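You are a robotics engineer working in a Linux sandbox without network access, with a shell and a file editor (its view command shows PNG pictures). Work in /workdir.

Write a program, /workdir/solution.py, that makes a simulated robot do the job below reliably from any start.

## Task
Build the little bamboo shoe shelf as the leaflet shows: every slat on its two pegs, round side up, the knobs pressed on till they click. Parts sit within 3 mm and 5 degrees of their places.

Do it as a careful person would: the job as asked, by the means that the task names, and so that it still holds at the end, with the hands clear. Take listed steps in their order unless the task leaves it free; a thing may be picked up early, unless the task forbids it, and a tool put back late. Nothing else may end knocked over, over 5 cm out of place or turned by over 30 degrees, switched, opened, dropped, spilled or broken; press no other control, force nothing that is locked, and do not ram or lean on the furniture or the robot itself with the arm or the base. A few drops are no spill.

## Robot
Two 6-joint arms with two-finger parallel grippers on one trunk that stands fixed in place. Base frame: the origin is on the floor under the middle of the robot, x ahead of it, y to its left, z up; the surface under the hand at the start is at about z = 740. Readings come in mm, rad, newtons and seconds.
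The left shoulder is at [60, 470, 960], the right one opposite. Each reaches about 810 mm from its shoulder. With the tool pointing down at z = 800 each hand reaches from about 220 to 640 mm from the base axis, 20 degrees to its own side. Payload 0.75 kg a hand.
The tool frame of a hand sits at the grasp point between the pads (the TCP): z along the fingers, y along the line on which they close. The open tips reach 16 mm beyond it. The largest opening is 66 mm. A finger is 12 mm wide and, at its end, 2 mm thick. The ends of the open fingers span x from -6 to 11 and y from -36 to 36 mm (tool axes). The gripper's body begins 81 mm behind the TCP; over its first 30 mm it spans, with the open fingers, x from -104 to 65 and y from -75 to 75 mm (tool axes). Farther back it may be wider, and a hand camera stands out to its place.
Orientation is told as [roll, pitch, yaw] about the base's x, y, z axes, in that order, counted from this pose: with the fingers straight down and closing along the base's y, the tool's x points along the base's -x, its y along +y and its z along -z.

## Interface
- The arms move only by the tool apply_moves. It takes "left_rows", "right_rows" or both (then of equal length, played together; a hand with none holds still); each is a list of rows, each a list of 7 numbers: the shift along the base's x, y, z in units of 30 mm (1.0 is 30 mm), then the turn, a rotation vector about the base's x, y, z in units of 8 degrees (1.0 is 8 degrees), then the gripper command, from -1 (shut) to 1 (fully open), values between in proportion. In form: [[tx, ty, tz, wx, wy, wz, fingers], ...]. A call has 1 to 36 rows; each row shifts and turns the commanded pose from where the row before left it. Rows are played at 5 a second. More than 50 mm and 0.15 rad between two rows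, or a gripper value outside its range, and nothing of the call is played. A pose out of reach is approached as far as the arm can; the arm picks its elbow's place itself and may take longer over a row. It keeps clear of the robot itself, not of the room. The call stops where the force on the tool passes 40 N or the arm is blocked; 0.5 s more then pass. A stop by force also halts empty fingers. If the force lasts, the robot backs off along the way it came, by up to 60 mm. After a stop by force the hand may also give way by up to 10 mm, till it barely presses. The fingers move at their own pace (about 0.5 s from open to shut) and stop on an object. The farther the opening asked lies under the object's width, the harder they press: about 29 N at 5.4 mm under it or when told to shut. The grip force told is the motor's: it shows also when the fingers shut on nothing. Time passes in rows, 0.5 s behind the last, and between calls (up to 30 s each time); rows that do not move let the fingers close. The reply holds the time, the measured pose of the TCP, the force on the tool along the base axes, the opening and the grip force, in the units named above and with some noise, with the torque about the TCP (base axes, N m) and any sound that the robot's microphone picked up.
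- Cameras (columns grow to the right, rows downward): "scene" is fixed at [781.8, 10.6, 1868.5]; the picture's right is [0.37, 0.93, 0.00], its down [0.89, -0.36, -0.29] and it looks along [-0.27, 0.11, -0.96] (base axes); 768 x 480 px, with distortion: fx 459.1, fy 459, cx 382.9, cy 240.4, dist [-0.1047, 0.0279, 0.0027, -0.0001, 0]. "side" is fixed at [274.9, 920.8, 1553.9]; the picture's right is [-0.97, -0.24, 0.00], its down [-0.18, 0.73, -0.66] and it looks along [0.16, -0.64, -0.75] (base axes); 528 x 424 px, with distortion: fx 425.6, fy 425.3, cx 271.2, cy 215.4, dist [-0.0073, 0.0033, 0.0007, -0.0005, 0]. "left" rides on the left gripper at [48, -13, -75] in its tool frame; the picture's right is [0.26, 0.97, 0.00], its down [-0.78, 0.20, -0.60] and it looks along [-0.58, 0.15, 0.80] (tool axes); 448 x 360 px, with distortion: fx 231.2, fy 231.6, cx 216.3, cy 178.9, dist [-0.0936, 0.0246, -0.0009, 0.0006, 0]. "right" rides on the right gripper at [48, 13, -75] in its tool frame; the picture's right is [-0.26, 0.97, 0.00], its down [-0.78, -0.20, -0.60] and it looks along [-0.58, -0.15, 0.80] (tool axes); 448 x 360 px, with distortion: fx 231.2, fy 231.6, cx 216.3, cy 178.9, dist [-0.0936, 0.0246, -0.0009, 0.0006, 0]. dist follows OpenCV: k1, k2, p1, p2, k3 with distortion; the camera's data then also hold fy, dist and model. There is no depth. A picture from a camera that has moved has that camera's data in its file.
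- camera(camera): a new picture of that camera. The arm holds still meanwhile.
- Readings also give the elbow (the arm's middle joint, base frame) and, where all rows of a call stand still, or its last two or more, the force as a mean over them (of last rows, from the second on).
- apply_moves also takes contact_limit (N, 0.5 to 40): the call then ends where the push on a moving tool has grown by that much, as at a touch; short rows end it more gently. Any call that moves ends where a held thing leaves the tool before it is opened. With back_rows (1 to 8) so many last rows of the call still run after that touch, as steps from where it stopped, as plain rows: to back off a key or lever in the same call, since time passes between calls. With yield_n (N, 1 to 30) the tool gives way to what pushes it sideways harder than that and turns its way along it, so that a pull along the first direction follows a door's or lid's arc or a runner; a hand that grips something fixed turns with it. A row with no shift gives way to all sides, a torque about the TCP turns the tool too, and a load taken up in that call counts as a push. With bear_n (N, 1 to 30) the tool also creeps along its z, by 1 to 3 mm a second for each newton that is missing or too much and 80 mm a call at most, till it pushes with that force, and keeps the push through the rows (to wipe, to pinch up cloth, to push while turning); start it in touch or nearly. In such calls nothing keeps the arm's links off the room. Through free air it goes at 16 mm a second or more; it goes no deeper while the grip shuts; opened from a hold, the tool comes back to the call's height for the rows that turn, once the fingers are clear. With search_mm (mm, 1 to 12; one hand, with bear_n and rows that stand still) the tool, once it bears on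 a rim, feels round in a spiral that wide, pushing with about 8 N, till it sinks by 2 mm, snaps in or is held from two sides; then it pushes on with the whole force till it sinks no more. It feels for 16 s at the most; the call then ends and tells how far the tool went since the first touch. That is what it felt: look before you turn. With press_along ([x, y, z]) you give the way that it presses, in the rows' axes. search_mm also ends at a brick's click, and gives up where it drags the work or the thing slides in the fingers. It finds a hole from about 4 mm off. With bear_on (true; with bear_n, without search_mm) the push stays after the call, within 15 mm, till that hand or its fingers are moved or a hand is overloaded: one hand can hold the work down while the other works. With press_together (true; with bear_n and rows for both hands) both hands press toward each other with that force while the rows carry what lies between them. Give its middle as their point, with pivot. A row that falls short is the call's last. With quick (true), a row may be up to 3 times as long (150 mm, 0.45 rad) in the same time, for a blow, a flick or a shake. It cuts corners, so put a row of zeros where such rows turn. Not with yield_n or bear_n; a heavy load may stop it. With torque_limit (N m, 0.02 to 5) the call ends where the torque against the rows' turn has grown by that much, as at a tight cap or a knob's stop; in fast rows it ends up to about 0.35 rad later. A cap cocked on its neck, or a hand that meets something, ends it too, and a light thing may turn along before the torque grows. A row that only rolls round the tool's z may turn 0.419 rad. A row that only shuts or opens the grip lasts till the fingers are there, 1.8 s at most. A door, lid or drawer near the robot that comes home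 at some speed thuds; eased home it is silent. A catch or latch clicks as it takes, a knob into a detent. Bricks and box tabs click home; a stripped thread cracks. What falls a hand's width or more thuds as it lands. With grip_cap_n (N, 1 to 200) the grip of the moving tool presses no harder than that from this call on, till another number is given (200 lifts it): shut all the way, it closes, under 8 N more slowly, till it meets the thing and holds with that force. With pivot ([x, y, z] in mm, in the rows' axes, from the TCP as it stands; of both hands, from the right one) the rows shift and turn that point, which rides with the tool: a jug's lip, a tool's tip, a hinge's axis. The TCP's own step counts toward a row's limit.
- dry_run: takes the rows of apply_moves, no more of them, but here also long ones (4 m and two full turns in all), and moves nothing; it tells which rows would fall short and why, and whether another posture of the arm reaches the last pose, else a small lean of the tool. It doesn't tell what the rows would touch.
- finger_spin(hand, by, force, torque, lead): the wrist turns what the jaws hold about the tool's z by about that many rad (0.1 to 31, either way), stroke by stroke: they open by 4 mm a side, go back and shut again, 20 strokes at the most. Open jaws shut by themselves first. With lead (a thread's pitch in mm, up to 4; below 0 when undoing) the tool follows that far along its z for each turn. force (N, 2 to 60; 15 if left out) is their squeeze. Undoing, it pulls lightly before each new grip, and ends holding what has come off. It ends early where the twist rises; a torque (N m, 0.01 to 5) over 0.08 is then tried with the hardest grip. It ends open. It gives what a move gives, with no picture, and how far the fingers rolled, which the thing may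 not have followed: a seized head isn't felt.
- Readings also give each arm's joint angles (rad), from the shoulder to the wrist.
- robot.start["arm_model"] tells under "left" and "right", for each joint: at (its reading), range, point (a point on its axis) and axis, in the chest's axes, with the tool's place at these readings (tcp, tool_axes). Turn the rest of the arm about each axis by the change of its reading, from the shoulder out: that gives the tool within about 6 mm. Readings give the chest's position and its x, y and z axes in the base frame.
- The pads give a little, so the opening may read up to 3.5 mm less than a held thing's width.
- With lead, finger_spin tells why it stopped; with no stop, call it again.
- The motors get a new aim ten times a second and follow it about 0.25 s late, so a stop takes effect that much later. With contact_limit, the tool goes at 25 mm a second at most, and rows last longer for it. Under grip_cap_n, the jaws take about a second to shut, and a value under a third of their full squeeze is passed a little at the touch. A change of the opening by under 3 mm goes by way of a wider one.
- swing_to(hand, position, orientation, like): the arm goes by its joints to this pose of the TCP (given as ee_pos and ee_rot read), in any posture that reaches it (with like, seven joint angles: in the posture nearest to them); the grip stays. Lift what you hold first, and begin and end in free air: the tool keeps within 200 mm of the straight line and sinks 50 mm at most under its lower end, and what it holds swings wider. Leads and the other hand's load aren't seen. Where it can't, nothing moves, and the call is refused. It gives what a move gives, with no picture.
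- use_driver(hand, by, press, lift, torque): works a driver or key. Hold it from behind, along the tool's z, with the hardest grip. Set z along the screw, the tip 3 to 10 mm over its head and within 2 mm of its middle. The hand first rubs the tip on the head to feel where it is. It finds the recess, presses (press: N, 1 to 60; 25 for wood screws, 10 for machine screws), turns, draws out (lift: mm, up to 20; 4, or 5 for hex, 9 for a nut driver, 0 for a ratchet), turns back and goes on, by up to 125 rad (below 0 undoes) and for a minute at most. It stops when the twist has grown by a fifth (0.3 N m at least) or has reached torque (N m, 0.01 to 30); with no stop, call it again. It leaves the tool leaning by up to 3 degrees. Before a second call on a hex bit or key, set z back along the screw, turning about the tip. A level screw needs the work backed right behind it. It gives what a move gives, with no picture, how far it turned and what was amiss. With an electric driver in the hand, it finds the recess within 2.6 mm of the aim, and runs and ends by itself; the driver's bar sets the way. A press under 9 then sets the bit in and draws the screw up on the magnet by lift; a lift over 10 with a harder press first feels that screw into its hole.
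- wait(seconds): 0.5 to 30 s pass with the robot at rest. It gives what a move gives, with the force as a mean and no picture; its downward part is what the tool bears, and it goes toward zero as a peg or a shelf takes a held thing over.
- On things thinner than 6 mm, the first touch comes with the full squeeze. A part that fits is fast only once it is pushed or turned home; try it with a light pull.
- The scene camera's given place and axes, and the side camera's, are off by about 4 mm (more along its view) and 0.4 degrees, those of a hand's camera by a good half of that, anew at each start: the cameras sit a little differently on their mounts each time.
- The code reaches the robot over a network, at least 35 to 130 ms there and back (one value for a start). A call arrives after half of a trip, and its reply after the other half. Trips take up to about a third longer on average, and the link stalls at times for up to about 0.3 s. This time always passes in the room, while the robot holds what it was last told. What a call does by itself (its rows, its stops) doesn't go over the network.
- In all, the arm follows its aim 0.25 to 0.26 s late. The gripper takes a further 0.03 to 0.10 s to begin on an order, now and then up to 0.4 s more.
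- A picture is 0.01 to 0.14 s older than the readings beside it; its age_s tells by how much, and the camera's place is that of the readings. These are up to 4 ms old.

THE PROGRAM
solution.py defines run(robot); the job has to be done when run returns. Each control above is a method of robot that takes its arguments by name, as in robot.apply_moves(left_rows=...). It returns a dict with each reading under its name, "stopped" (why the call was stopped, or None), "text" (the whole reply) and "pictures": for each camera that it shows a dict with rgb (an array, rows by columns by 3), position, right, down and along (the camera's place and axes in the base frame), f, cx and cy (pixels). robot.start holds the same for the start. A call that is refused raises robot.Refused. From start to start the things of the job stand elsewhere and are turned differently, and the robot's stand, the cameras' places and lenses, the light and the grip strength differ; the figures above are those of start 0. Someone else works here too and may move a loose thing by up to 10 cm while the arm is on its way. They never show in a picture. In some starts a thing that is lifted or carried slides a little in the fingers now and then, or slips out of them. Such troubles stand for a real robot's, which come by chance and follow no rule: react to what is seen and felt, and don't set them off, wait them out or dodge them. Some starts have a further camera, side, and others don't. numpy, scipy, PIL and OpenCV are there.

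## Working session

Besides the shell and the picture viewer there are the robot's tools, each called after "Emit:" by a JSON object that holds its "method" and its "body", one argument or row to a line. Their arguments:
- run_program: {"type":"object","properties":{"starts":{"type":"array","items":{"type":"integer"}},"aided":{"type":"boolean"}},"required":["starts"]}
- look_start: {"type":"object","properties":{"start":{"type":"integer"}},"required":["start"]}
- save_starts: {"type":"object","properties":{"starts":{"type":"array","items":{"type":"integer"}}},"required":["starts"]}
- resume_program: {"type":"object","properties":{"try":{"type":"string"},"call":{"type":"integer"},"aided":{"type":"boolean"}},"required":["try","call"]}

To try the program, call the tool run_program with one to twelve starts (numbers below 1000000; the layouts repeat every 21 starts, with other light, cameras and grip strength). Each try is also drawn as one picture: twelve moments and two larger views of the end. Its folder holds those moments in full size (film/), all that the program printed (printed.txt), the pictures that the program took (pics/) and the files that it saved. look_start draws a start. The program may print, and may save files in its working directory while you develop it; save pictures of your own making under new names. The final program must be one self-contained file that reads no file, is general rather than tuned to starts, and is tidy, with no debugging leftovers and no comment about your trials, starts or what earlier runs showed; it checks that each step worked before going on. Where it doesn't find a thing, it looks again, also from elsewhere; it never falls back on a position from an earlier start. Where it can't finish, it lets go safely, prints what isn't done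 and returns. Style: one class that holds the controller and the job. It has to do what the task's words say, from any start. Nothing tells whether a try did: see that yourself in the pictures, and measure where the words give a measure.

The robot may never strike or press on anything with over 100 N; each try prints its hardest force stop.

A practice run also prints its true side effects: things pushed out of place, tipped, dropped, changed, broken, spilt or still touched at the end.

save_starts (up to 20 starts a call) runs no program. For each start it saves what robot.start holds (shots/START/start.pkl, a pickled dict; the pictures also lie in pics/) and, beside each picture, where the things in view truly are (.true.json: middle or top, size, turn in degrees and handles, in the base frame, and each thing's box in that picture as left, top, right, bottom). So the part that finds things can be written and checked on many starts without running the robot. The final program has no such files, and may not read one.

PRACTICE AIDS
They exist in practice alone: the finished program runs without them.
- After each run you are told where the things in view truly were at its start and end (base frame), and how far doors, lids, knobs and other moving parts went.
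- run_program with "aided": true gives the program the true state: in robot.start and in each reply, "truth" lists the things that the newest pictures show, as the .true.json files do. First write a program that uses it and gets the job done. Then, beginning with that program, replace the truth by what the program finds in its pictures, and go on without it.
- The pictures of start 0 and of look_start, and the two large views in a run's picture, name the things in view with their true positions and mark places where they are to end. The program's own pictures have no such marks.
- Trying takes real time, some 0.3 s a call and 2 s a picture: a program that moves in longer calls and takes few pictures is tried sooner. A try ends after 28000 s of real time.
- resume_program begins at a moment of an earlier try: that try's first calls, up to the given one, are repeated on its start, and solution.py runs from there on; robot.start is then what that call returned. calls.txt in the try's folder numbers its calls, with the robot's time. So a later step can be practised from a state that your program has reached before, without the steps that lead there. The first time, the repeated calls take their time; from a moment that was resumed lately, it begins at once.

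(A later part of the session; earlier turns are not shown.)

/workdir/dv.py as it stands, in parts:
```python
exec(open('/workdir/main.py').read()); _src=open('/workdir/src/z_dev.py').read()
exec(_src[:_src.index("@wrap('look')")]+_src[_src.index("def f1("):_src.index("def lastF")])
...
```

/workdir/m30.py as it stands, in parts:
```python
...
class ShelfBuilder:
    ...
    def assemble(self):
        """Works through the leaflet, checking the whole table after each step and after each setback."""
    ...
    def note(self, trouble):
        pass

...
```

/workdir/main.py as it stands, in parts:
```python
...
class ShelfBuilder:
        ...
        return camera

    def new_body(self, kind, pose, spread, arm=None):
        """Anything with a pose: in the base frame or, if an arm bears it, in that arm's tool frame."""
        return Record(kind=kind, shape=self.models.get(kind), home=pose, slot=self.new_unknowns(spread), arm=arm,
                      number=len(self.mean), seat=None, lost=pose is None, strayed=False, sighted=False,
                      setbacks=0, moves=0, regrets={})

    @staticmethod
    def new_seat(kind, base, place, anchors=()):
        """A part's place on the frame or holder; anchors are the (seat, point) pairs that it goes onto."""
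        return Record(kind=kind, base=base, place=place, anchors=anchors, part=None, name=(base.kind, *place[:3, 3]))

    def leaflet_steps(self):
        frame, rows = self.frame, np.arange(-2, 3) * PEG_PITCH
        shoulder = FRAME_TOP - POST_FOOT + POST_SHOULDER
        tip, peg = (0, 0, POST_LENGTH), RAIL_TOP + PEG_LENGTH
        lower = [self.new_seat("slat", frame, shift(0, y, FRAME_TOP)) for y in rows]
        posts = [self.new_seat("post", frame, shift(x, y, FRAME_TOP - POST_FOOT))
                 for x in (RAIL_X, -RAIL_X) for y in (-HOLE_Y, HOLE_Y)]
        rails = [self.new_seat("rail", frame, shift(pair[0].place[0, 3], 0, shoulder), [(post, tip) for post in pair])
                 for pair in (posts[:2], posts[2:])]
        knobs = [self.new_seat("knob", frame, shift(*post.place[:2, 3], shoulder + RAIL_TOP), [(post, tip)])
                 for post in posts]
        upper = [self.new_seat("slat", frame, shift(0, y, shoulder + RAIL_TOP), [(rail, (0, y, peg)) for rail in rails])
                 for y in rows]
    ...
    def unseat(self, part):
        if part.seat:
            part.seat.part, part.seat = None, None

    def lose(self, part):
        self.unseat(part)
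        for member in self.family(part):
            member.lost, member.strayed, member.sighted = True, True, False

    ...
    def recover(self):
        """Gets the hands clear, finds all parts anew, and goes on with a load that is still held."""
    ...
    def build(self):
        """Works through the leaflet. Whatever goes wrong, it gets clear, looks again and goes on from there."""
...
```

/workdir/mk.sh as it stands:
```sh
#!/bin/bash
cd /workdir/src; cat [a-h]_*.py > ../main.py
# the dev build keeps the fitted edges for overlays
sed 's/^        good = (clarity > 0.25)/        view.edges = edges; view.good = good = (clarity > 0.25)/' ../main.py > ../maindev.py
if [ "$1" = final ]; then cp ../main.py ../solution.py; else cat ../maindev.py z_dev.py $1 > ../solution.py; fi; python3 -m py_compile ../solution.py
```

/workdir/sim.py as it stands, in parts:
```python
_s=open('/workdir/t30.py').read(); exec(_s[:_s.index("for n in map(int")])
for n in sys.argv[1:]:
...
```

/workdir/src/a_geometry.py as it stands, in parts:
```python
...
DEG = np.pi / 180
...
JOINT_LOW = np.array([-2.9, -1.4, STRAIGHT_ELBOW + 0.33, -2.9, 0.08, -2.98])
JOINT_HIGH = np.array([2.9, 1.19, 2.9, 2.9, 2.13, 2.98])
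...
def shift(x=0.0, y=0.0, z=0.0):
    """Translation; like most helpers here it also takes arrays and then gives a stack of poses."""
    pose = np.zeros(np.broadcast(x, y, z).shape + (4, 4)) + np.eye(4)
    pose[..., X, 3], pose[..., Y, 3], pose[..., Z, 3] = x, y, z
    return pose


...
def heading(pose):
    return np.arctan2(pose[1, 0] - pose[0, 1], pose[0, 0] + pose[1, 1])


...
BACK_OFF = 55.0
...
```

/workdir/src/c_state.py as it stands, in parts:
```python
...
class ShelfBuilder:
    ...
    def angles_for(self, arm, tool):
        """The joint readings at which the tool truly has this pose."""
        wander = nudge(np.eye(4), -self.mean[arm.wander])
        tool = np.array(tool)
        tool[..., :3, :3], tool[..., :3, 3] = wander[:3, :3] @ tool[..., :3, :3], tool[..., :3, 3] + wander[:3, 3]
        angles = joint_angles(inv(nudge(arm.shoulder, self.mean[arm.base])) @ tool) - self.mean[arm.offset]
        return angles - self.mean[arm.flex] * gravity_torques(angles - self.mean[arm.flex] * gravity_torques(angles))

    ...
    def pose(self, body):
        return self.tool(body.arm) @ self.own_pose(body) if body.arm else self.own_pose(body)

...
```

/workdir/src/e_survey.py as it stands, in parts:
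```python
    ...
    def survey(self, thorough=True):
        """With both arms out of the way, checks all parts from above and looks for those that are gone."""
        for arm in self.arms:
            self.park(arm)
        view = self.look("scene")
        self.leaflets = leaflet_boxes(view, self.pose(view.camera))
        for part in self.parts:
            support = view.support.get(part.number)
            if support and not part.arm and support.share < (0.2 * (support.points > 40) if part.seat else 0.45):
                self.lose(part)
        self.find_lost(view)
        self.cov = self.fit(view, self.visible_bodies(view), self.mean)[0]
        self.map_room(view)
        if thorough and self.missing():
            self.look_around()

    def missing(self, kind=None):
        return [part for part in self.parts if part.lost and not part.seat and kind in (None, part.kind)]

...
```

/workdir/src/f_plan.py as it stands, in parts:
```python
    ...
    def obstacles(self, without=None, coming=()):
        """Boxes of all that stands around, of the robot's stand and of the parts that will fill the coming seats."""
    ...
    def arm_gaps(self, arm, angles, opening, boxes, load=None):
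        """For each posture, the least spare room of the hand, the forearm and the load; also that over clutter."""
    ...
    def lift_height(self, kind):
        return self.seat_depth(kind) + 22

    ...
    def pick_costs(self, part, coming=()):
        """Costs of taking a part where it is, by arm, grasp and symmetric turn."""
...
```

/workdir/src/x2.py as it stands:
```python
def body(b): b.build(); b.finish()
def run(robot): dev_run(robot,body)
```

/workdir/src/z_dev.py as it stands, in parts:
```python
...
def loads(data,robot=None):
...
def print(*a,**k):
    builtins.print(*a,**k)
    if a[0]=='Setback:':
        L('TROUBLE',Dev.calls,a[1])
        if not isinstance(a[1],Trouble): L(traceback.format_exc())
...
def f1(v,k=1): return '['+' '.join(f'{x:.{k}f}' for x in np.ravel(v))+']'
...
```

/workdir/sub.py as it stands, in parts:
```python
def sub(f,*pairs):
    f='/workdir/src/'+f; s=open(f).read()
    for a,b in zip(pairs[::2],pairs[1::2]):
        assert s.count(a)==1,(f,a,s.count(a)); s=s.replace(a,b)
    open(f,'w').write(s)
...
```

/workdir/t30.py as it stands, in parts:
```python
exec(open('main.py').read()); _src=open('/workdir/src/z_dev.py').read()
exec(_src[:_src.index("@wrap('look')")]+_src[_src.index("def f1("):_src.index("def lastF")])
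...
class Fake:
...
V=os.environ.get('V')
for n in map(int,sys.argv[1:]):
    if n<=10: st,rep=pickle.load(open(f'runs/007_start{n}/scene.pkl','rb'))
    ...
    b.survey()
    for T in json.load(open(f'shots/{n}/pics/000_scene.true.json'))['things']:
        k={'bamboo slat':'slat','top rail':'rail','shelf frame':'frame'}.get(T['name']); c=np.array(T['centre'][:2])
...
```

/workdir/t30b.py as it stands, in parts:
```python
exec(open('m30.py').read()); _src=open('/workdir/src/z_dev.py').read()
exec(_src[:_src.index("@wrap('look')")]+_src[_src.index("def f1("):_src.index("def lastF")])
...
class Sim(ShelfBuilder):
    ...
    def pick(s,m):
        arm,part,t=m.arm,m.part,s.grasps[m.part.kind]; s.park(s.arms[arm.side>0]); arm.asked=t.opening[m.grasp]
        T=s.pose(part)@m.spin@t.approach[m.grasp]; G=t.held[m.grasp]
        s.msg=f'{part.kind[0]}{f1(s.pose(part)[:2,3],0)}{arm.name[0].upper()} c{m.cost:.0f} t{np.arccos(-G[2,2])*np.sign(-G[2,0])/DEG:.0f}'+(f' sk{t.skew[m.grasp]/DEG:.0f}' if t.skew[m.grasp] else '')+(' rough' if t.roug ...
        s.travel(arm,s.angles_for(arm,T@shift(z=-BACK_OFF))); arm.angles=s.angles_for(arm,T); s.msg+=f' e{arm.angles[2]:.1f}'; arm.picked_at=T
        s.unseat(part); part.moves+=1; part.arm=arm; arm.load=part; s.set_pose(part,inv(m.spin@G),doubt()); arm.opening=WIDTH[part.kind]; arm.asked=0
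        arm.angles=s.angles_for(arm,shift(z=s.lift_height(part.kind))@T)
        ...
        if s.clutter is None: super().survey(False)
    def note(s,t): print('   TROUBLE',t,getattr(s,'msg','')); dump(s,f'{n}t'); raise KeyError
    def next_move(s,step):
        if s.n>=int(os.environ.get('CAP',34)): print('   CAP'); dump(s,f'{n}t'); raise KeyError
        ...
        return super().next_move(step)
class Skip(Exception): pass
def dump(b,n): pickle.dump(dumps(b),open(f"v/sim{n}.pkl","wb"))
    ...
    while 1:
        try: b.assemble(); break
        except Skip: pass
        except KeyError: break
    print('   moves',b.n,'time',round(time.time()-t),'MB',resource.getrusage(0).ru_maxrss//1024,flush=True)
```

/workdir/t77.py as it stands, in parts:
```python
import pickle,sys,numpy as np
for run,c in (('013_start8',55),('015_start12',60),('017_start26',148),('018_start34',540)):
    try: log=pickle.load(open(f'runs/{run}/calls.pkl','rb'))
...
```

```bash
cd /workdir && cat > e.py <<'EOF'
from sub import *
sub('e_survey.py',
'''        for part in self.parts:
            support = view.support.get(part.number)
            if support and not part.arm and support.share < (0.2 * (support.points > 40) if part.seat else 0.45):
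                self.lose(part)
''','''        for part in self.parts:
            if not part.arm and self.refuted(view, part):
                self.lose(part)
''',
'''    def missing(self, kind=None):
''','''    @staticmethod
    def refuted(view, part):
        """Whether the view from above shows that a part is gone. Seated posts and knobs hardly show in it."""
        support = view.support.get(part.number)
        if support and part.seat:
            return part.kind in ("slat", "rail") and support.points > 40 and support.share < 0.2
        return bool(support) and support.share < 0.45

    def missing(self, kind=None):
''')
EOF
python3 e.py; ./mk.sh x2.py; sed -i 's#/workdir/main.py#/workdir/maindev.py#' dv.py
python3 - <<'EOF'
s=open('/workdir/t30.py').read()
s=s.replace("""    def note(s,t): print('   TROUBLE',t,getattr(s,'msg','')); dump(s,f'{n}t'); raise KeyError
""","""    def recover(s): print('   TROUBLE',getattr(s,'msg','')); dump(s,f'{n}t'); raise Quit
""").replace("dump(s,f'{n}t'); raise KeyError","dump(s,f'{n}t'); raise Quit").replace("class Skip(Exception): pass","class Skip(BaseException): pass\nclass Quit(BaseException): pass")
s=s.replace("try: b.assemble(); break","try: b.ready=True; b.build(); break").replace("except KeyError: break","except Quit: break").replace("s.unseat(part); part.moves+=1;","s.unseat(part); part.sighted=True; part.moves+=1;")
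open('/workdir/t30.py','w').write(s)
open('/workdir/t30b.py','w').write(s.replace("open('main.py')","open('m30.py')"))
s=open('/workdir/sim.py').read().replace('b.assemble()','b.build()').replace('except KeyError','except Quit'); open('/workdir/sim.py','w').write(s)
EOF
cp main.py m30.py; export OMP_NUM_THREADS=1; (python3 t30b.py 5 12 0 1 2 3 4 6 7 8 9 > o1.txt 2>&1 &); (python3 t30b.py 10 11 13 14 15 16 17 18 19 20 > o2.txt 2>&1 &); sleep 420; cat o1.txt o2.txt
```

```text
5 frame [452 91] lost []
   5 s[353 -118]R c10 t0 e1.8>T[331 -50 -90] e1.6
   7 k[376 -227]R c6 t0 e1.9>T[261 -110 0] e1.8
   8 k[512 -214]R c7 t0 e1.3>T[341 -110 0] e1.6
   9 r[602 89]L c11 t33 e0.9>T[451 91 -1] e1.7
   moves 24 time 155 MB 157
12 frame [490 141] lost []
   6 s[398 -293]R c5 t0 e2.1>T[304 10 -90] e1.3
   7 k[685 -88]R c13 t53 e0.8>T[304 145 0] e1.3
   8 r[626 138]L c14 t24 rough e0.9>T[484 475 35] e2.0
Setback: no knob can be brought to its place
   TROUBLE k[697 -168]R c3 t-42 e0.9
   moves 17 time 181 MB 168
0 frame [425 131] lost []
   5 s[461 -290]R c7 t40 e2.4>f[0 -50] e0.7
10 frame [450 145] lost []
   6 s[426 -163]R c16 t0 e1.6>T[335 -140 75] e1.9
   7 s[335 -140]L c10 t-24 e0.8>T[375 490 15] e1.7
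   8 s[392 -289]R c13 t0 e2.1>T[315 -245 -75] e2.1
   9 s[432 -223]R c10 t0 e1.8>T[385 -215 -60] e1.8
   10 k[599 -204]R c6 t-12 e1.0>T[355 -65 0] e1.6
   11 k[682 90]L c12 t49 e0.8>T[295 265 0] e2.0
   12 r[632 143]L c14 t24 rough e0.8>T[450 145 -3] e1.7
   27 s[315 -245]L c8 t40 e0.8>f[0 50] e2.1
   moves 27 time 199 MB 152
11 frame [430 99] lost []
   6 k[585 -136]R c6 t-24 e1.2>T[272 -80 0] e2.0
   7 k[549 -291]R c7 t0 e1.2>T[322 -110 0] e1.7
   moves 22 time 116 MB 164
13 frame [496 132] lost []
   5 s[414 -230]R c6 t0 e1.9>T[344 -125 -60] e1.6
   7 s[402 -284]R c6 t0 e2.0>T[344 -125 -60] e1.6
```

```bash
cd /workdir && cat > t96.py <<'EOF'
_s=open('/workdir/t30.py').read(); exec(_s[:_s.index("for n in map(int")])
b=loads(pickle.load(open(sys.argv[1],'rb'))); b.robot=Fake(None)
for p in b.parts: print(p.kind,p.lost,bool(p.seat),None if p.home is None else f1([*b.pose(p)[:3,3],heading(b.pose(p))/DEG],0),p.moves, '' if p.seat or p.lost or p.kind in('frame','holder') else f1(b.pick_costs(p).min((1,2))))
print([(f1(p[:3,3],0),h) for p,h in b.leaflets])
for s in b.steps[3]: print(s.name,bool(s.part))
EOF
OMP_NUM_THREADS=1 python3 t96.py v/sim12t.pkl; grep -E 'PICK|PUT|TROUBLE' runs/019_start54/dev.txt | cut -c1-150 | head -40; grep -E 'PICK|PUT|TROUBLE' runs/018_start33/dev.txt | grep knob| cut -c1-150
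```

```text
frame False False [490 141 740 -0] 0 
holder False False [632 436 740 16] 0 
post False True [557 -4 758 -0] 1 
post False True [421 -4 758 -0] 1 
post False True [559 286 758 -0] 1 
post False True [423 286 758 -0] 1 
rail False True [558 141 886 -0] 1 
rail False True [422 141 886 -0] 2 
slat False True [490 141 776 -0] 1 
slat False True [490 191 776 -0] 1 
slat False True [490 241 776 -0] 1 
slat False False [392 402 740 -3] 0 [0.0 inf]
slat False False [440 -229 740 -5] 0 [inf 0.0]
slat False True [490 91 776 -0] 1 
slat False False [380 -122 740 -3] 0 [7.0 0.0]
slat False False [377 340 740 4] 0 [0.0 inf]
slat False False [304 10 740 -90] 1 [0.0 0.0]
slat False True [490 41 776 -0] 1 
knob False False [713 124 740 0] 0 [inf inf]
knob False True [422 286 906 -0] 2 
knob False True [557 -4 906 -0] 1 
knob False True [421 -4 906 -0] 1 
[('[839 67 871]', array([ 16.  , 213.31, 160.  ])), ('[787 -591 871]', array([ 16.  , 185.54, 160.  ]))]
('frame', np.float64(68.0), np.float64(-145.0), np.float64(165.60000000000002)) True
('frame', np.float64(68.0), np.float64(145.0), np.float64(165.60000000000002)) False
('frame', np.float64(-68.0), np.float64(-145.0), np.float64(165.60000000000002)) True
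('frame', np.float64(-68.0), np.float64(145.0), np.float64(165.60000000000002)) True
PICK c24 slat31 at [383 590 740] left cost 0.0 tcp [-26 0 18] tilt 0 skew 0 lean 0 t153
PUT c34 slat31 frame[0 0 36] cost 0.0
PICK c56 slat32 at [366 335 740] left cost 0.0 tcp [-26 0 18] tilt 0 skew 0 lean 0 t335
PUT c68 slat32 frame[0 50 36] cost 0.0
PICK c82 slat35 at [399 508 740] left cost 0.0 tcp [-26 0 18] tilt 0 skew 0 lean 0 t454
PUT c92 slat35 frame[0 100 36] cost 0.0
PICK c105 slat38 at [438 -183 740] right cost 2.0 tcp [-51 0 20] tilt 33 skew 0 lean 0 t540
PUT c117 slat38 frame[0 -100 36] cost 0.2
PICK c132 slat34 at [387 -73 740] left cost 2.8 tcp [-51 0 20] tilt 33 skew 0 lean 0 t656
PUT c144 slat34 frame[0 -50 36] cost 0.0
PICK c160 slat37 at [382 -298 740] right cost 5.1 tcp [-26 0 18] tilt 0 skew 0 lean 0 t788
PUT c169 slat37 table[291 10 -90] cost 5.1
PICK c178 rail30 at [612 131 740] left cost 14.6 tcp [-0 -53 22] tilt 24 skew 0 lean 12 t901
PUT c191 rail30 table[531 475 15] cost 7.3
PICK c200 knob41 at [698 118 740] left cost 13.6 tcp [-7 0 30] tilt 51 skew 0 lean 0 t1114
PUT c212 knob41 table[291 145 0] cost 5.0
PICK c221 knob44 at [579 -120 740] right cost 6.5 tcp [8 0 19] tilt -24 skew 0 lean 0 t1252
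PUT c233 knob44 table[371 -65 0] cost 5.8
PICK c242 post25 at [640 348 747] left cost 1.3 tcp [11 0 118] tilt -46 skew 0 lean 0 t1374
PUT c255 post25 frame[68 -145 18] cost 0.0
TROUBLE 256 dropped on purpose
PICK c261 post26 at [626 402 747] left cost 1.3 tcp [11 0 118] tilt -46 skew 0 lean 0 t1464
PUT c274 post26 frame[68 -145 18] cost 0.0
TROUBLE 275 dropped on purpose
PICK c280 post26 at [408 286 758] left cost 3.5 tcp [12 0 116] tilt -56 skew 0 lean 0 t1553
TROUBLE 283 a post isn't where it was
PICK c291 post26 at [540 380 772] left cost 4.7 tcp [12 0 116] tilt -56 skew 0 lean 0 t1679
TROUBLE 295 a post isn't where it was
PICK c303 post26 at [489 519 775] left cost 8.2 tcp [11 0 118] tilt -46 skew 0 lean 0 t1819
TROUBLE 305 a post isn't where it was
PICK c314 post26 at [540 398 767] left cost 8.3 tcp [-3 0 90] tilt 32 skew 0 lean 0 t1914
TROUBLE 318 a post isn't where it was
PICK c326 post26 at [537 388 773] left cost 9.3 tcp [11 0 118] tilt -46 skew 0 lean 0 t2035
TROUBLE 329 a post isn't where it was
PICK c338 post26 at [543 378 769] left cost 6.9 tcp [11 0 118] tilt -46 skew 0 lean 0 t2119
TROUBLE 342 a post isn't where it was
PICK c347 post26 at [537 -8 757] right cost 4.6 tcp [-3 0 90] tilt 32 skew 0 lean 0 t2183
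TROUBLE 350 a post isn't where it was
PICK c359 post26 at [535 405 770] left cost 5.6 tcp [-3 0 90] tilt 32 skew 0 lean 0 t2328
TROUBLE 363 a post isn't where it was
PICK c172 knob44 at [579 -113 740] right cost 7.1 tcp [-1 0 23] tilt 24 skew 0 lean 0 t728
PUT c182 knob44 table[362 85 0] cost 6.4
PICK c384 knob44 at [361 85 740] left cost 0.7 tcp [8 0 19] tilt -24 skew 0 lean 0 t1501
PUT c393 knob44 frame[68 145 166] cost 0.0
PICK c408 knob41 at [681 -167 740] right cost 2.0 tcp [10 0 17] tilt -36 skew 0 lean 0 t1595
PUT c420 knob41 frame[-68 -145 166] cost 0.0
PICK c432 knob43 at [668 -87 740] right cost 3.9 tcp [11 0 21] tilt -42 skew 0 lean 0 t1673
PUT c442 knob43 frame[68 -145 166] cost 0.0
TROUBLE 453 no knob can be brought to its place
TROUBLE 458 no knob can be brought to its place
TROUBLE 459 no knob can be brought to its place
TROUBLE 460 no knob can be brought to its place
TROUBLE 461 no knob can be brought to its place
TROUBLE 462 no knob can be brought to its place
TROUBLE 463 no knob can be brought to its place
TROUBLE 464 no knob can be brought to its place
TROUBLE 465 no knob can be brought to its place
TROUBLE 466 no knob can be brought to its place
TROUBLE 467 no knob can be brought to its place
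TROUBLE 468 no knob can be brought to its place
TROUBLE 469 no knob can be brought to its place
TROUBLE 470 no knob can be brought to its place
```

```bash
cd /workdir && cat > t97.py <<'EOF'
_s=open('/workdir/t30.py').read(); exec(_s[:_s.index("for n in map(int")])
b=loads(pickle.load(open('v/sim12.pkl','rb'))); b.robot=Fake(None)
k=[p for p in b.parts if p.kind=='knob' and b.pose(p)[0,3]>700 and b.pose(p)[1,3]>0][0]
r=[p for p in b.parts if p.kind=='rail' and b.pose(p)[0,3]>600][0]
print(f1(b.pose(k)[:3,3]),f1(b.pose(r)[:3,3]),b.pick_costs(k).min((1,2)))
r.lost=True
print(b.pick_costs(k).min((1,2)))
t=b.grasps['knob']; arm=b.arms[0]; boxes=b.obstacles(k)
for g in range(len(t.cost)):
    if t.aside[g] or abs(t.tilt[g])<0.6: continue
    tools=b.pose(k)@t.spins@t.approach[g]; out=[]
    sp=[];ro=[];lim=[]
    for stage in (shift(z=b.lift_height('knob'))@tools, tools@shift(z=-BACK_OFF), tools):
        a=b.angles_for(arm,stage); m=np.minimum(a-JOINT_LOW,JOINT_HIGH-a); sp.append(m.min(1)); lim.append(m.argmin(1)); ro.append(b.arm_gaps(arm,a,t.opening[g],boxes)[0])
    sp,ro,lim=np.array(sp),np.array(ro),np.array(lim); s=np.minimum(sp.min(0)*100,ro.min(0)); i=s.argmax()
    print(round(t.tilt[g]/DEG),t.offset[g],i*7.5,'spare',f1(sp[:,i],3),lim[:,i],'room',f1(ro[:,i]))
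import json
for n in (12,33,54):
    import glob
    for f in glob.glob(f'shots/{n}/pics/000_scene.true.json'):
        print(n,[(T['name'],T['centre']) for T in json.load(open(f))['things'] if 'frame' in T['name'] or 'rail' in T['name'] or 'knob' in T['name']])
print(f1(b.mean[arm.offset],3))
for run in ('018_start33','019_start54','015_start12'):
    b=loads(pickle.load(open(f'runs/{run}/end.pkl','rb'))); print(run,f1(b.pose(b.frame)[:3,3]),[f1(b.pose(p)[:3,3],0) for p in b.parts if p.kind=='knob' and p.home is not None],f1(b.mean[b.arms[0].offset],3))
EOF
OMP_NUM_THREADS=1 python3 t97.py; grep -E 'PICK|PUT|TROUBLE' runs/01?_start12/dev.txt | grep knob| cut -c1-150;  cat o1.txt o2.txt | grep -E "frame|TROUBLE|CAP|moves"
```

```text
[713.1 124.2 740.0] [626.4 137.8 740.0] [inf inf]
[inf inf]
-36 10.0 0.0 spare [-0.330 -0.330 -0.330] [2 2 2] room [-2.6 2.1 -10.6]
38 10.0 0.0 spare [-0.330 -0.088 -0.330] [2 2 2] room [27.3 29.0 -1.0]
-58 16.0 120.0 spare [-0.099 0.074 -0.211] [1 1 1] room [6.9 -1.7 -30.8]
-50 16.0 127.5 spare [-0.045 0.145 -0.137] [1 1 1] room [18.3 -0.6 -10.8]
-42 16.0 142.5 spare [-0.035 0.183 -0.118] [1 1 1] room [11.2 5.3 -8.0]
44 16.0 330.0 spare [-0.015 0.200 -0.096] [1 1 1] room [32.0 21.1 12.6]
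47 16.0 330.0 spare [0.029 0.189 -0.052] [1 4 1] room [32.0 13.2 12.5]
49 19.0 330.0 spare [0.056 0.124 -0.025] [1 4 1] room [32.0 10.8 15.5]
51 19.0 330.0 spare [0.072 0.057 -0.010] [1 4 1] room [29.5 5.5 14.9]
53 19.0 337.5 spare [0.080 0.049 -0.003] [1 4 1] room [21.9 0.2 11.3]
55 19.0 322.5 spare [0.079 0.112 -0.005] [1 4 1] room [28.3 -2.3 7.6]
12 [('shelf frame', [477.0, 133.0, 763.0]), ('top rail', [347.0, 135.0, 755.0]), ('top rail', [613.0, 130.0, 755.0])]
[0.000 0.000 0.000 0.000 0.000 0.000]
018_start33 [475.0 141.5 740.6] ['[407 -3 906]', '[697 125 740]', '[542 -3 907]', '[545 287 907]'] [-0.003 -0.001 -0.002 0.019 -0.032 -0.017]
019_start54 [474.9 135.1 740.4] ['[292 144 740]', '[667 -93 740]', '[679 -173 740]', '[370 -65 741]'] [-0.004 0.007 -0.005 0.019 -0.032 -0.016]
015_start12 [487.1 138.9 740.4] ['[709 123 740]', '[680 -89 740]', '[693 -169 740]', '[591 -116 740]'] [-0.000 0.003 -0.005 0.019 -0.031 -0.017]
5 frame [452 91] lost []
   moves 24 time 155 MB 157
12 frame [490 141] lost []
   TROUBLE k[697 -168]R c3 t-42 e0.9
   moves 17 time 181 MB 168
0 frame [425 131] lost []
10 frame [450 145] lost []
   moves 27 time 199 MB 152
11 frame [430 99] lost []
   moves 22 time 116 MB 164
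13 frame [496 132] lost []
   moves 24 time 152 MB 168
```

```bash
cd /workdir && pkill -f t30b.py; cat o1.txt o2.txt | grep -E "frame|TROUBLE|CAP|moves"; ./mk.sh x2.py; tail -3 solution.py
```

```text
5 frame [452 91] lost []
   moves 24 time 155 MB 157
12 frame [490 141] lost []
   TROUBLE k[697 -168]R c3 t-42 e0.9
   moves 17 time 181 MB 168
0 frame [425 131] lost []
   moves 22 time 152 MB 171
10 frame [450 145] lost []
   moves 27 time 199 MB 152
11 frame [430 99] lost []
   moves 22 time 116 MB 164
13 frame [496 132] lost []
   moves 24 time 152 MB 168
14 frame [436 87] lost []
    pickle.dump(dumps(self),open(f'b{Dev.calls:04d}.pkl','wb')); L('TURNOVER',Dev.calls,arm.name); return old(self,arm)
def body(b): b.build(); b.finish()
def run(robot): dev_run(robot,body)
```

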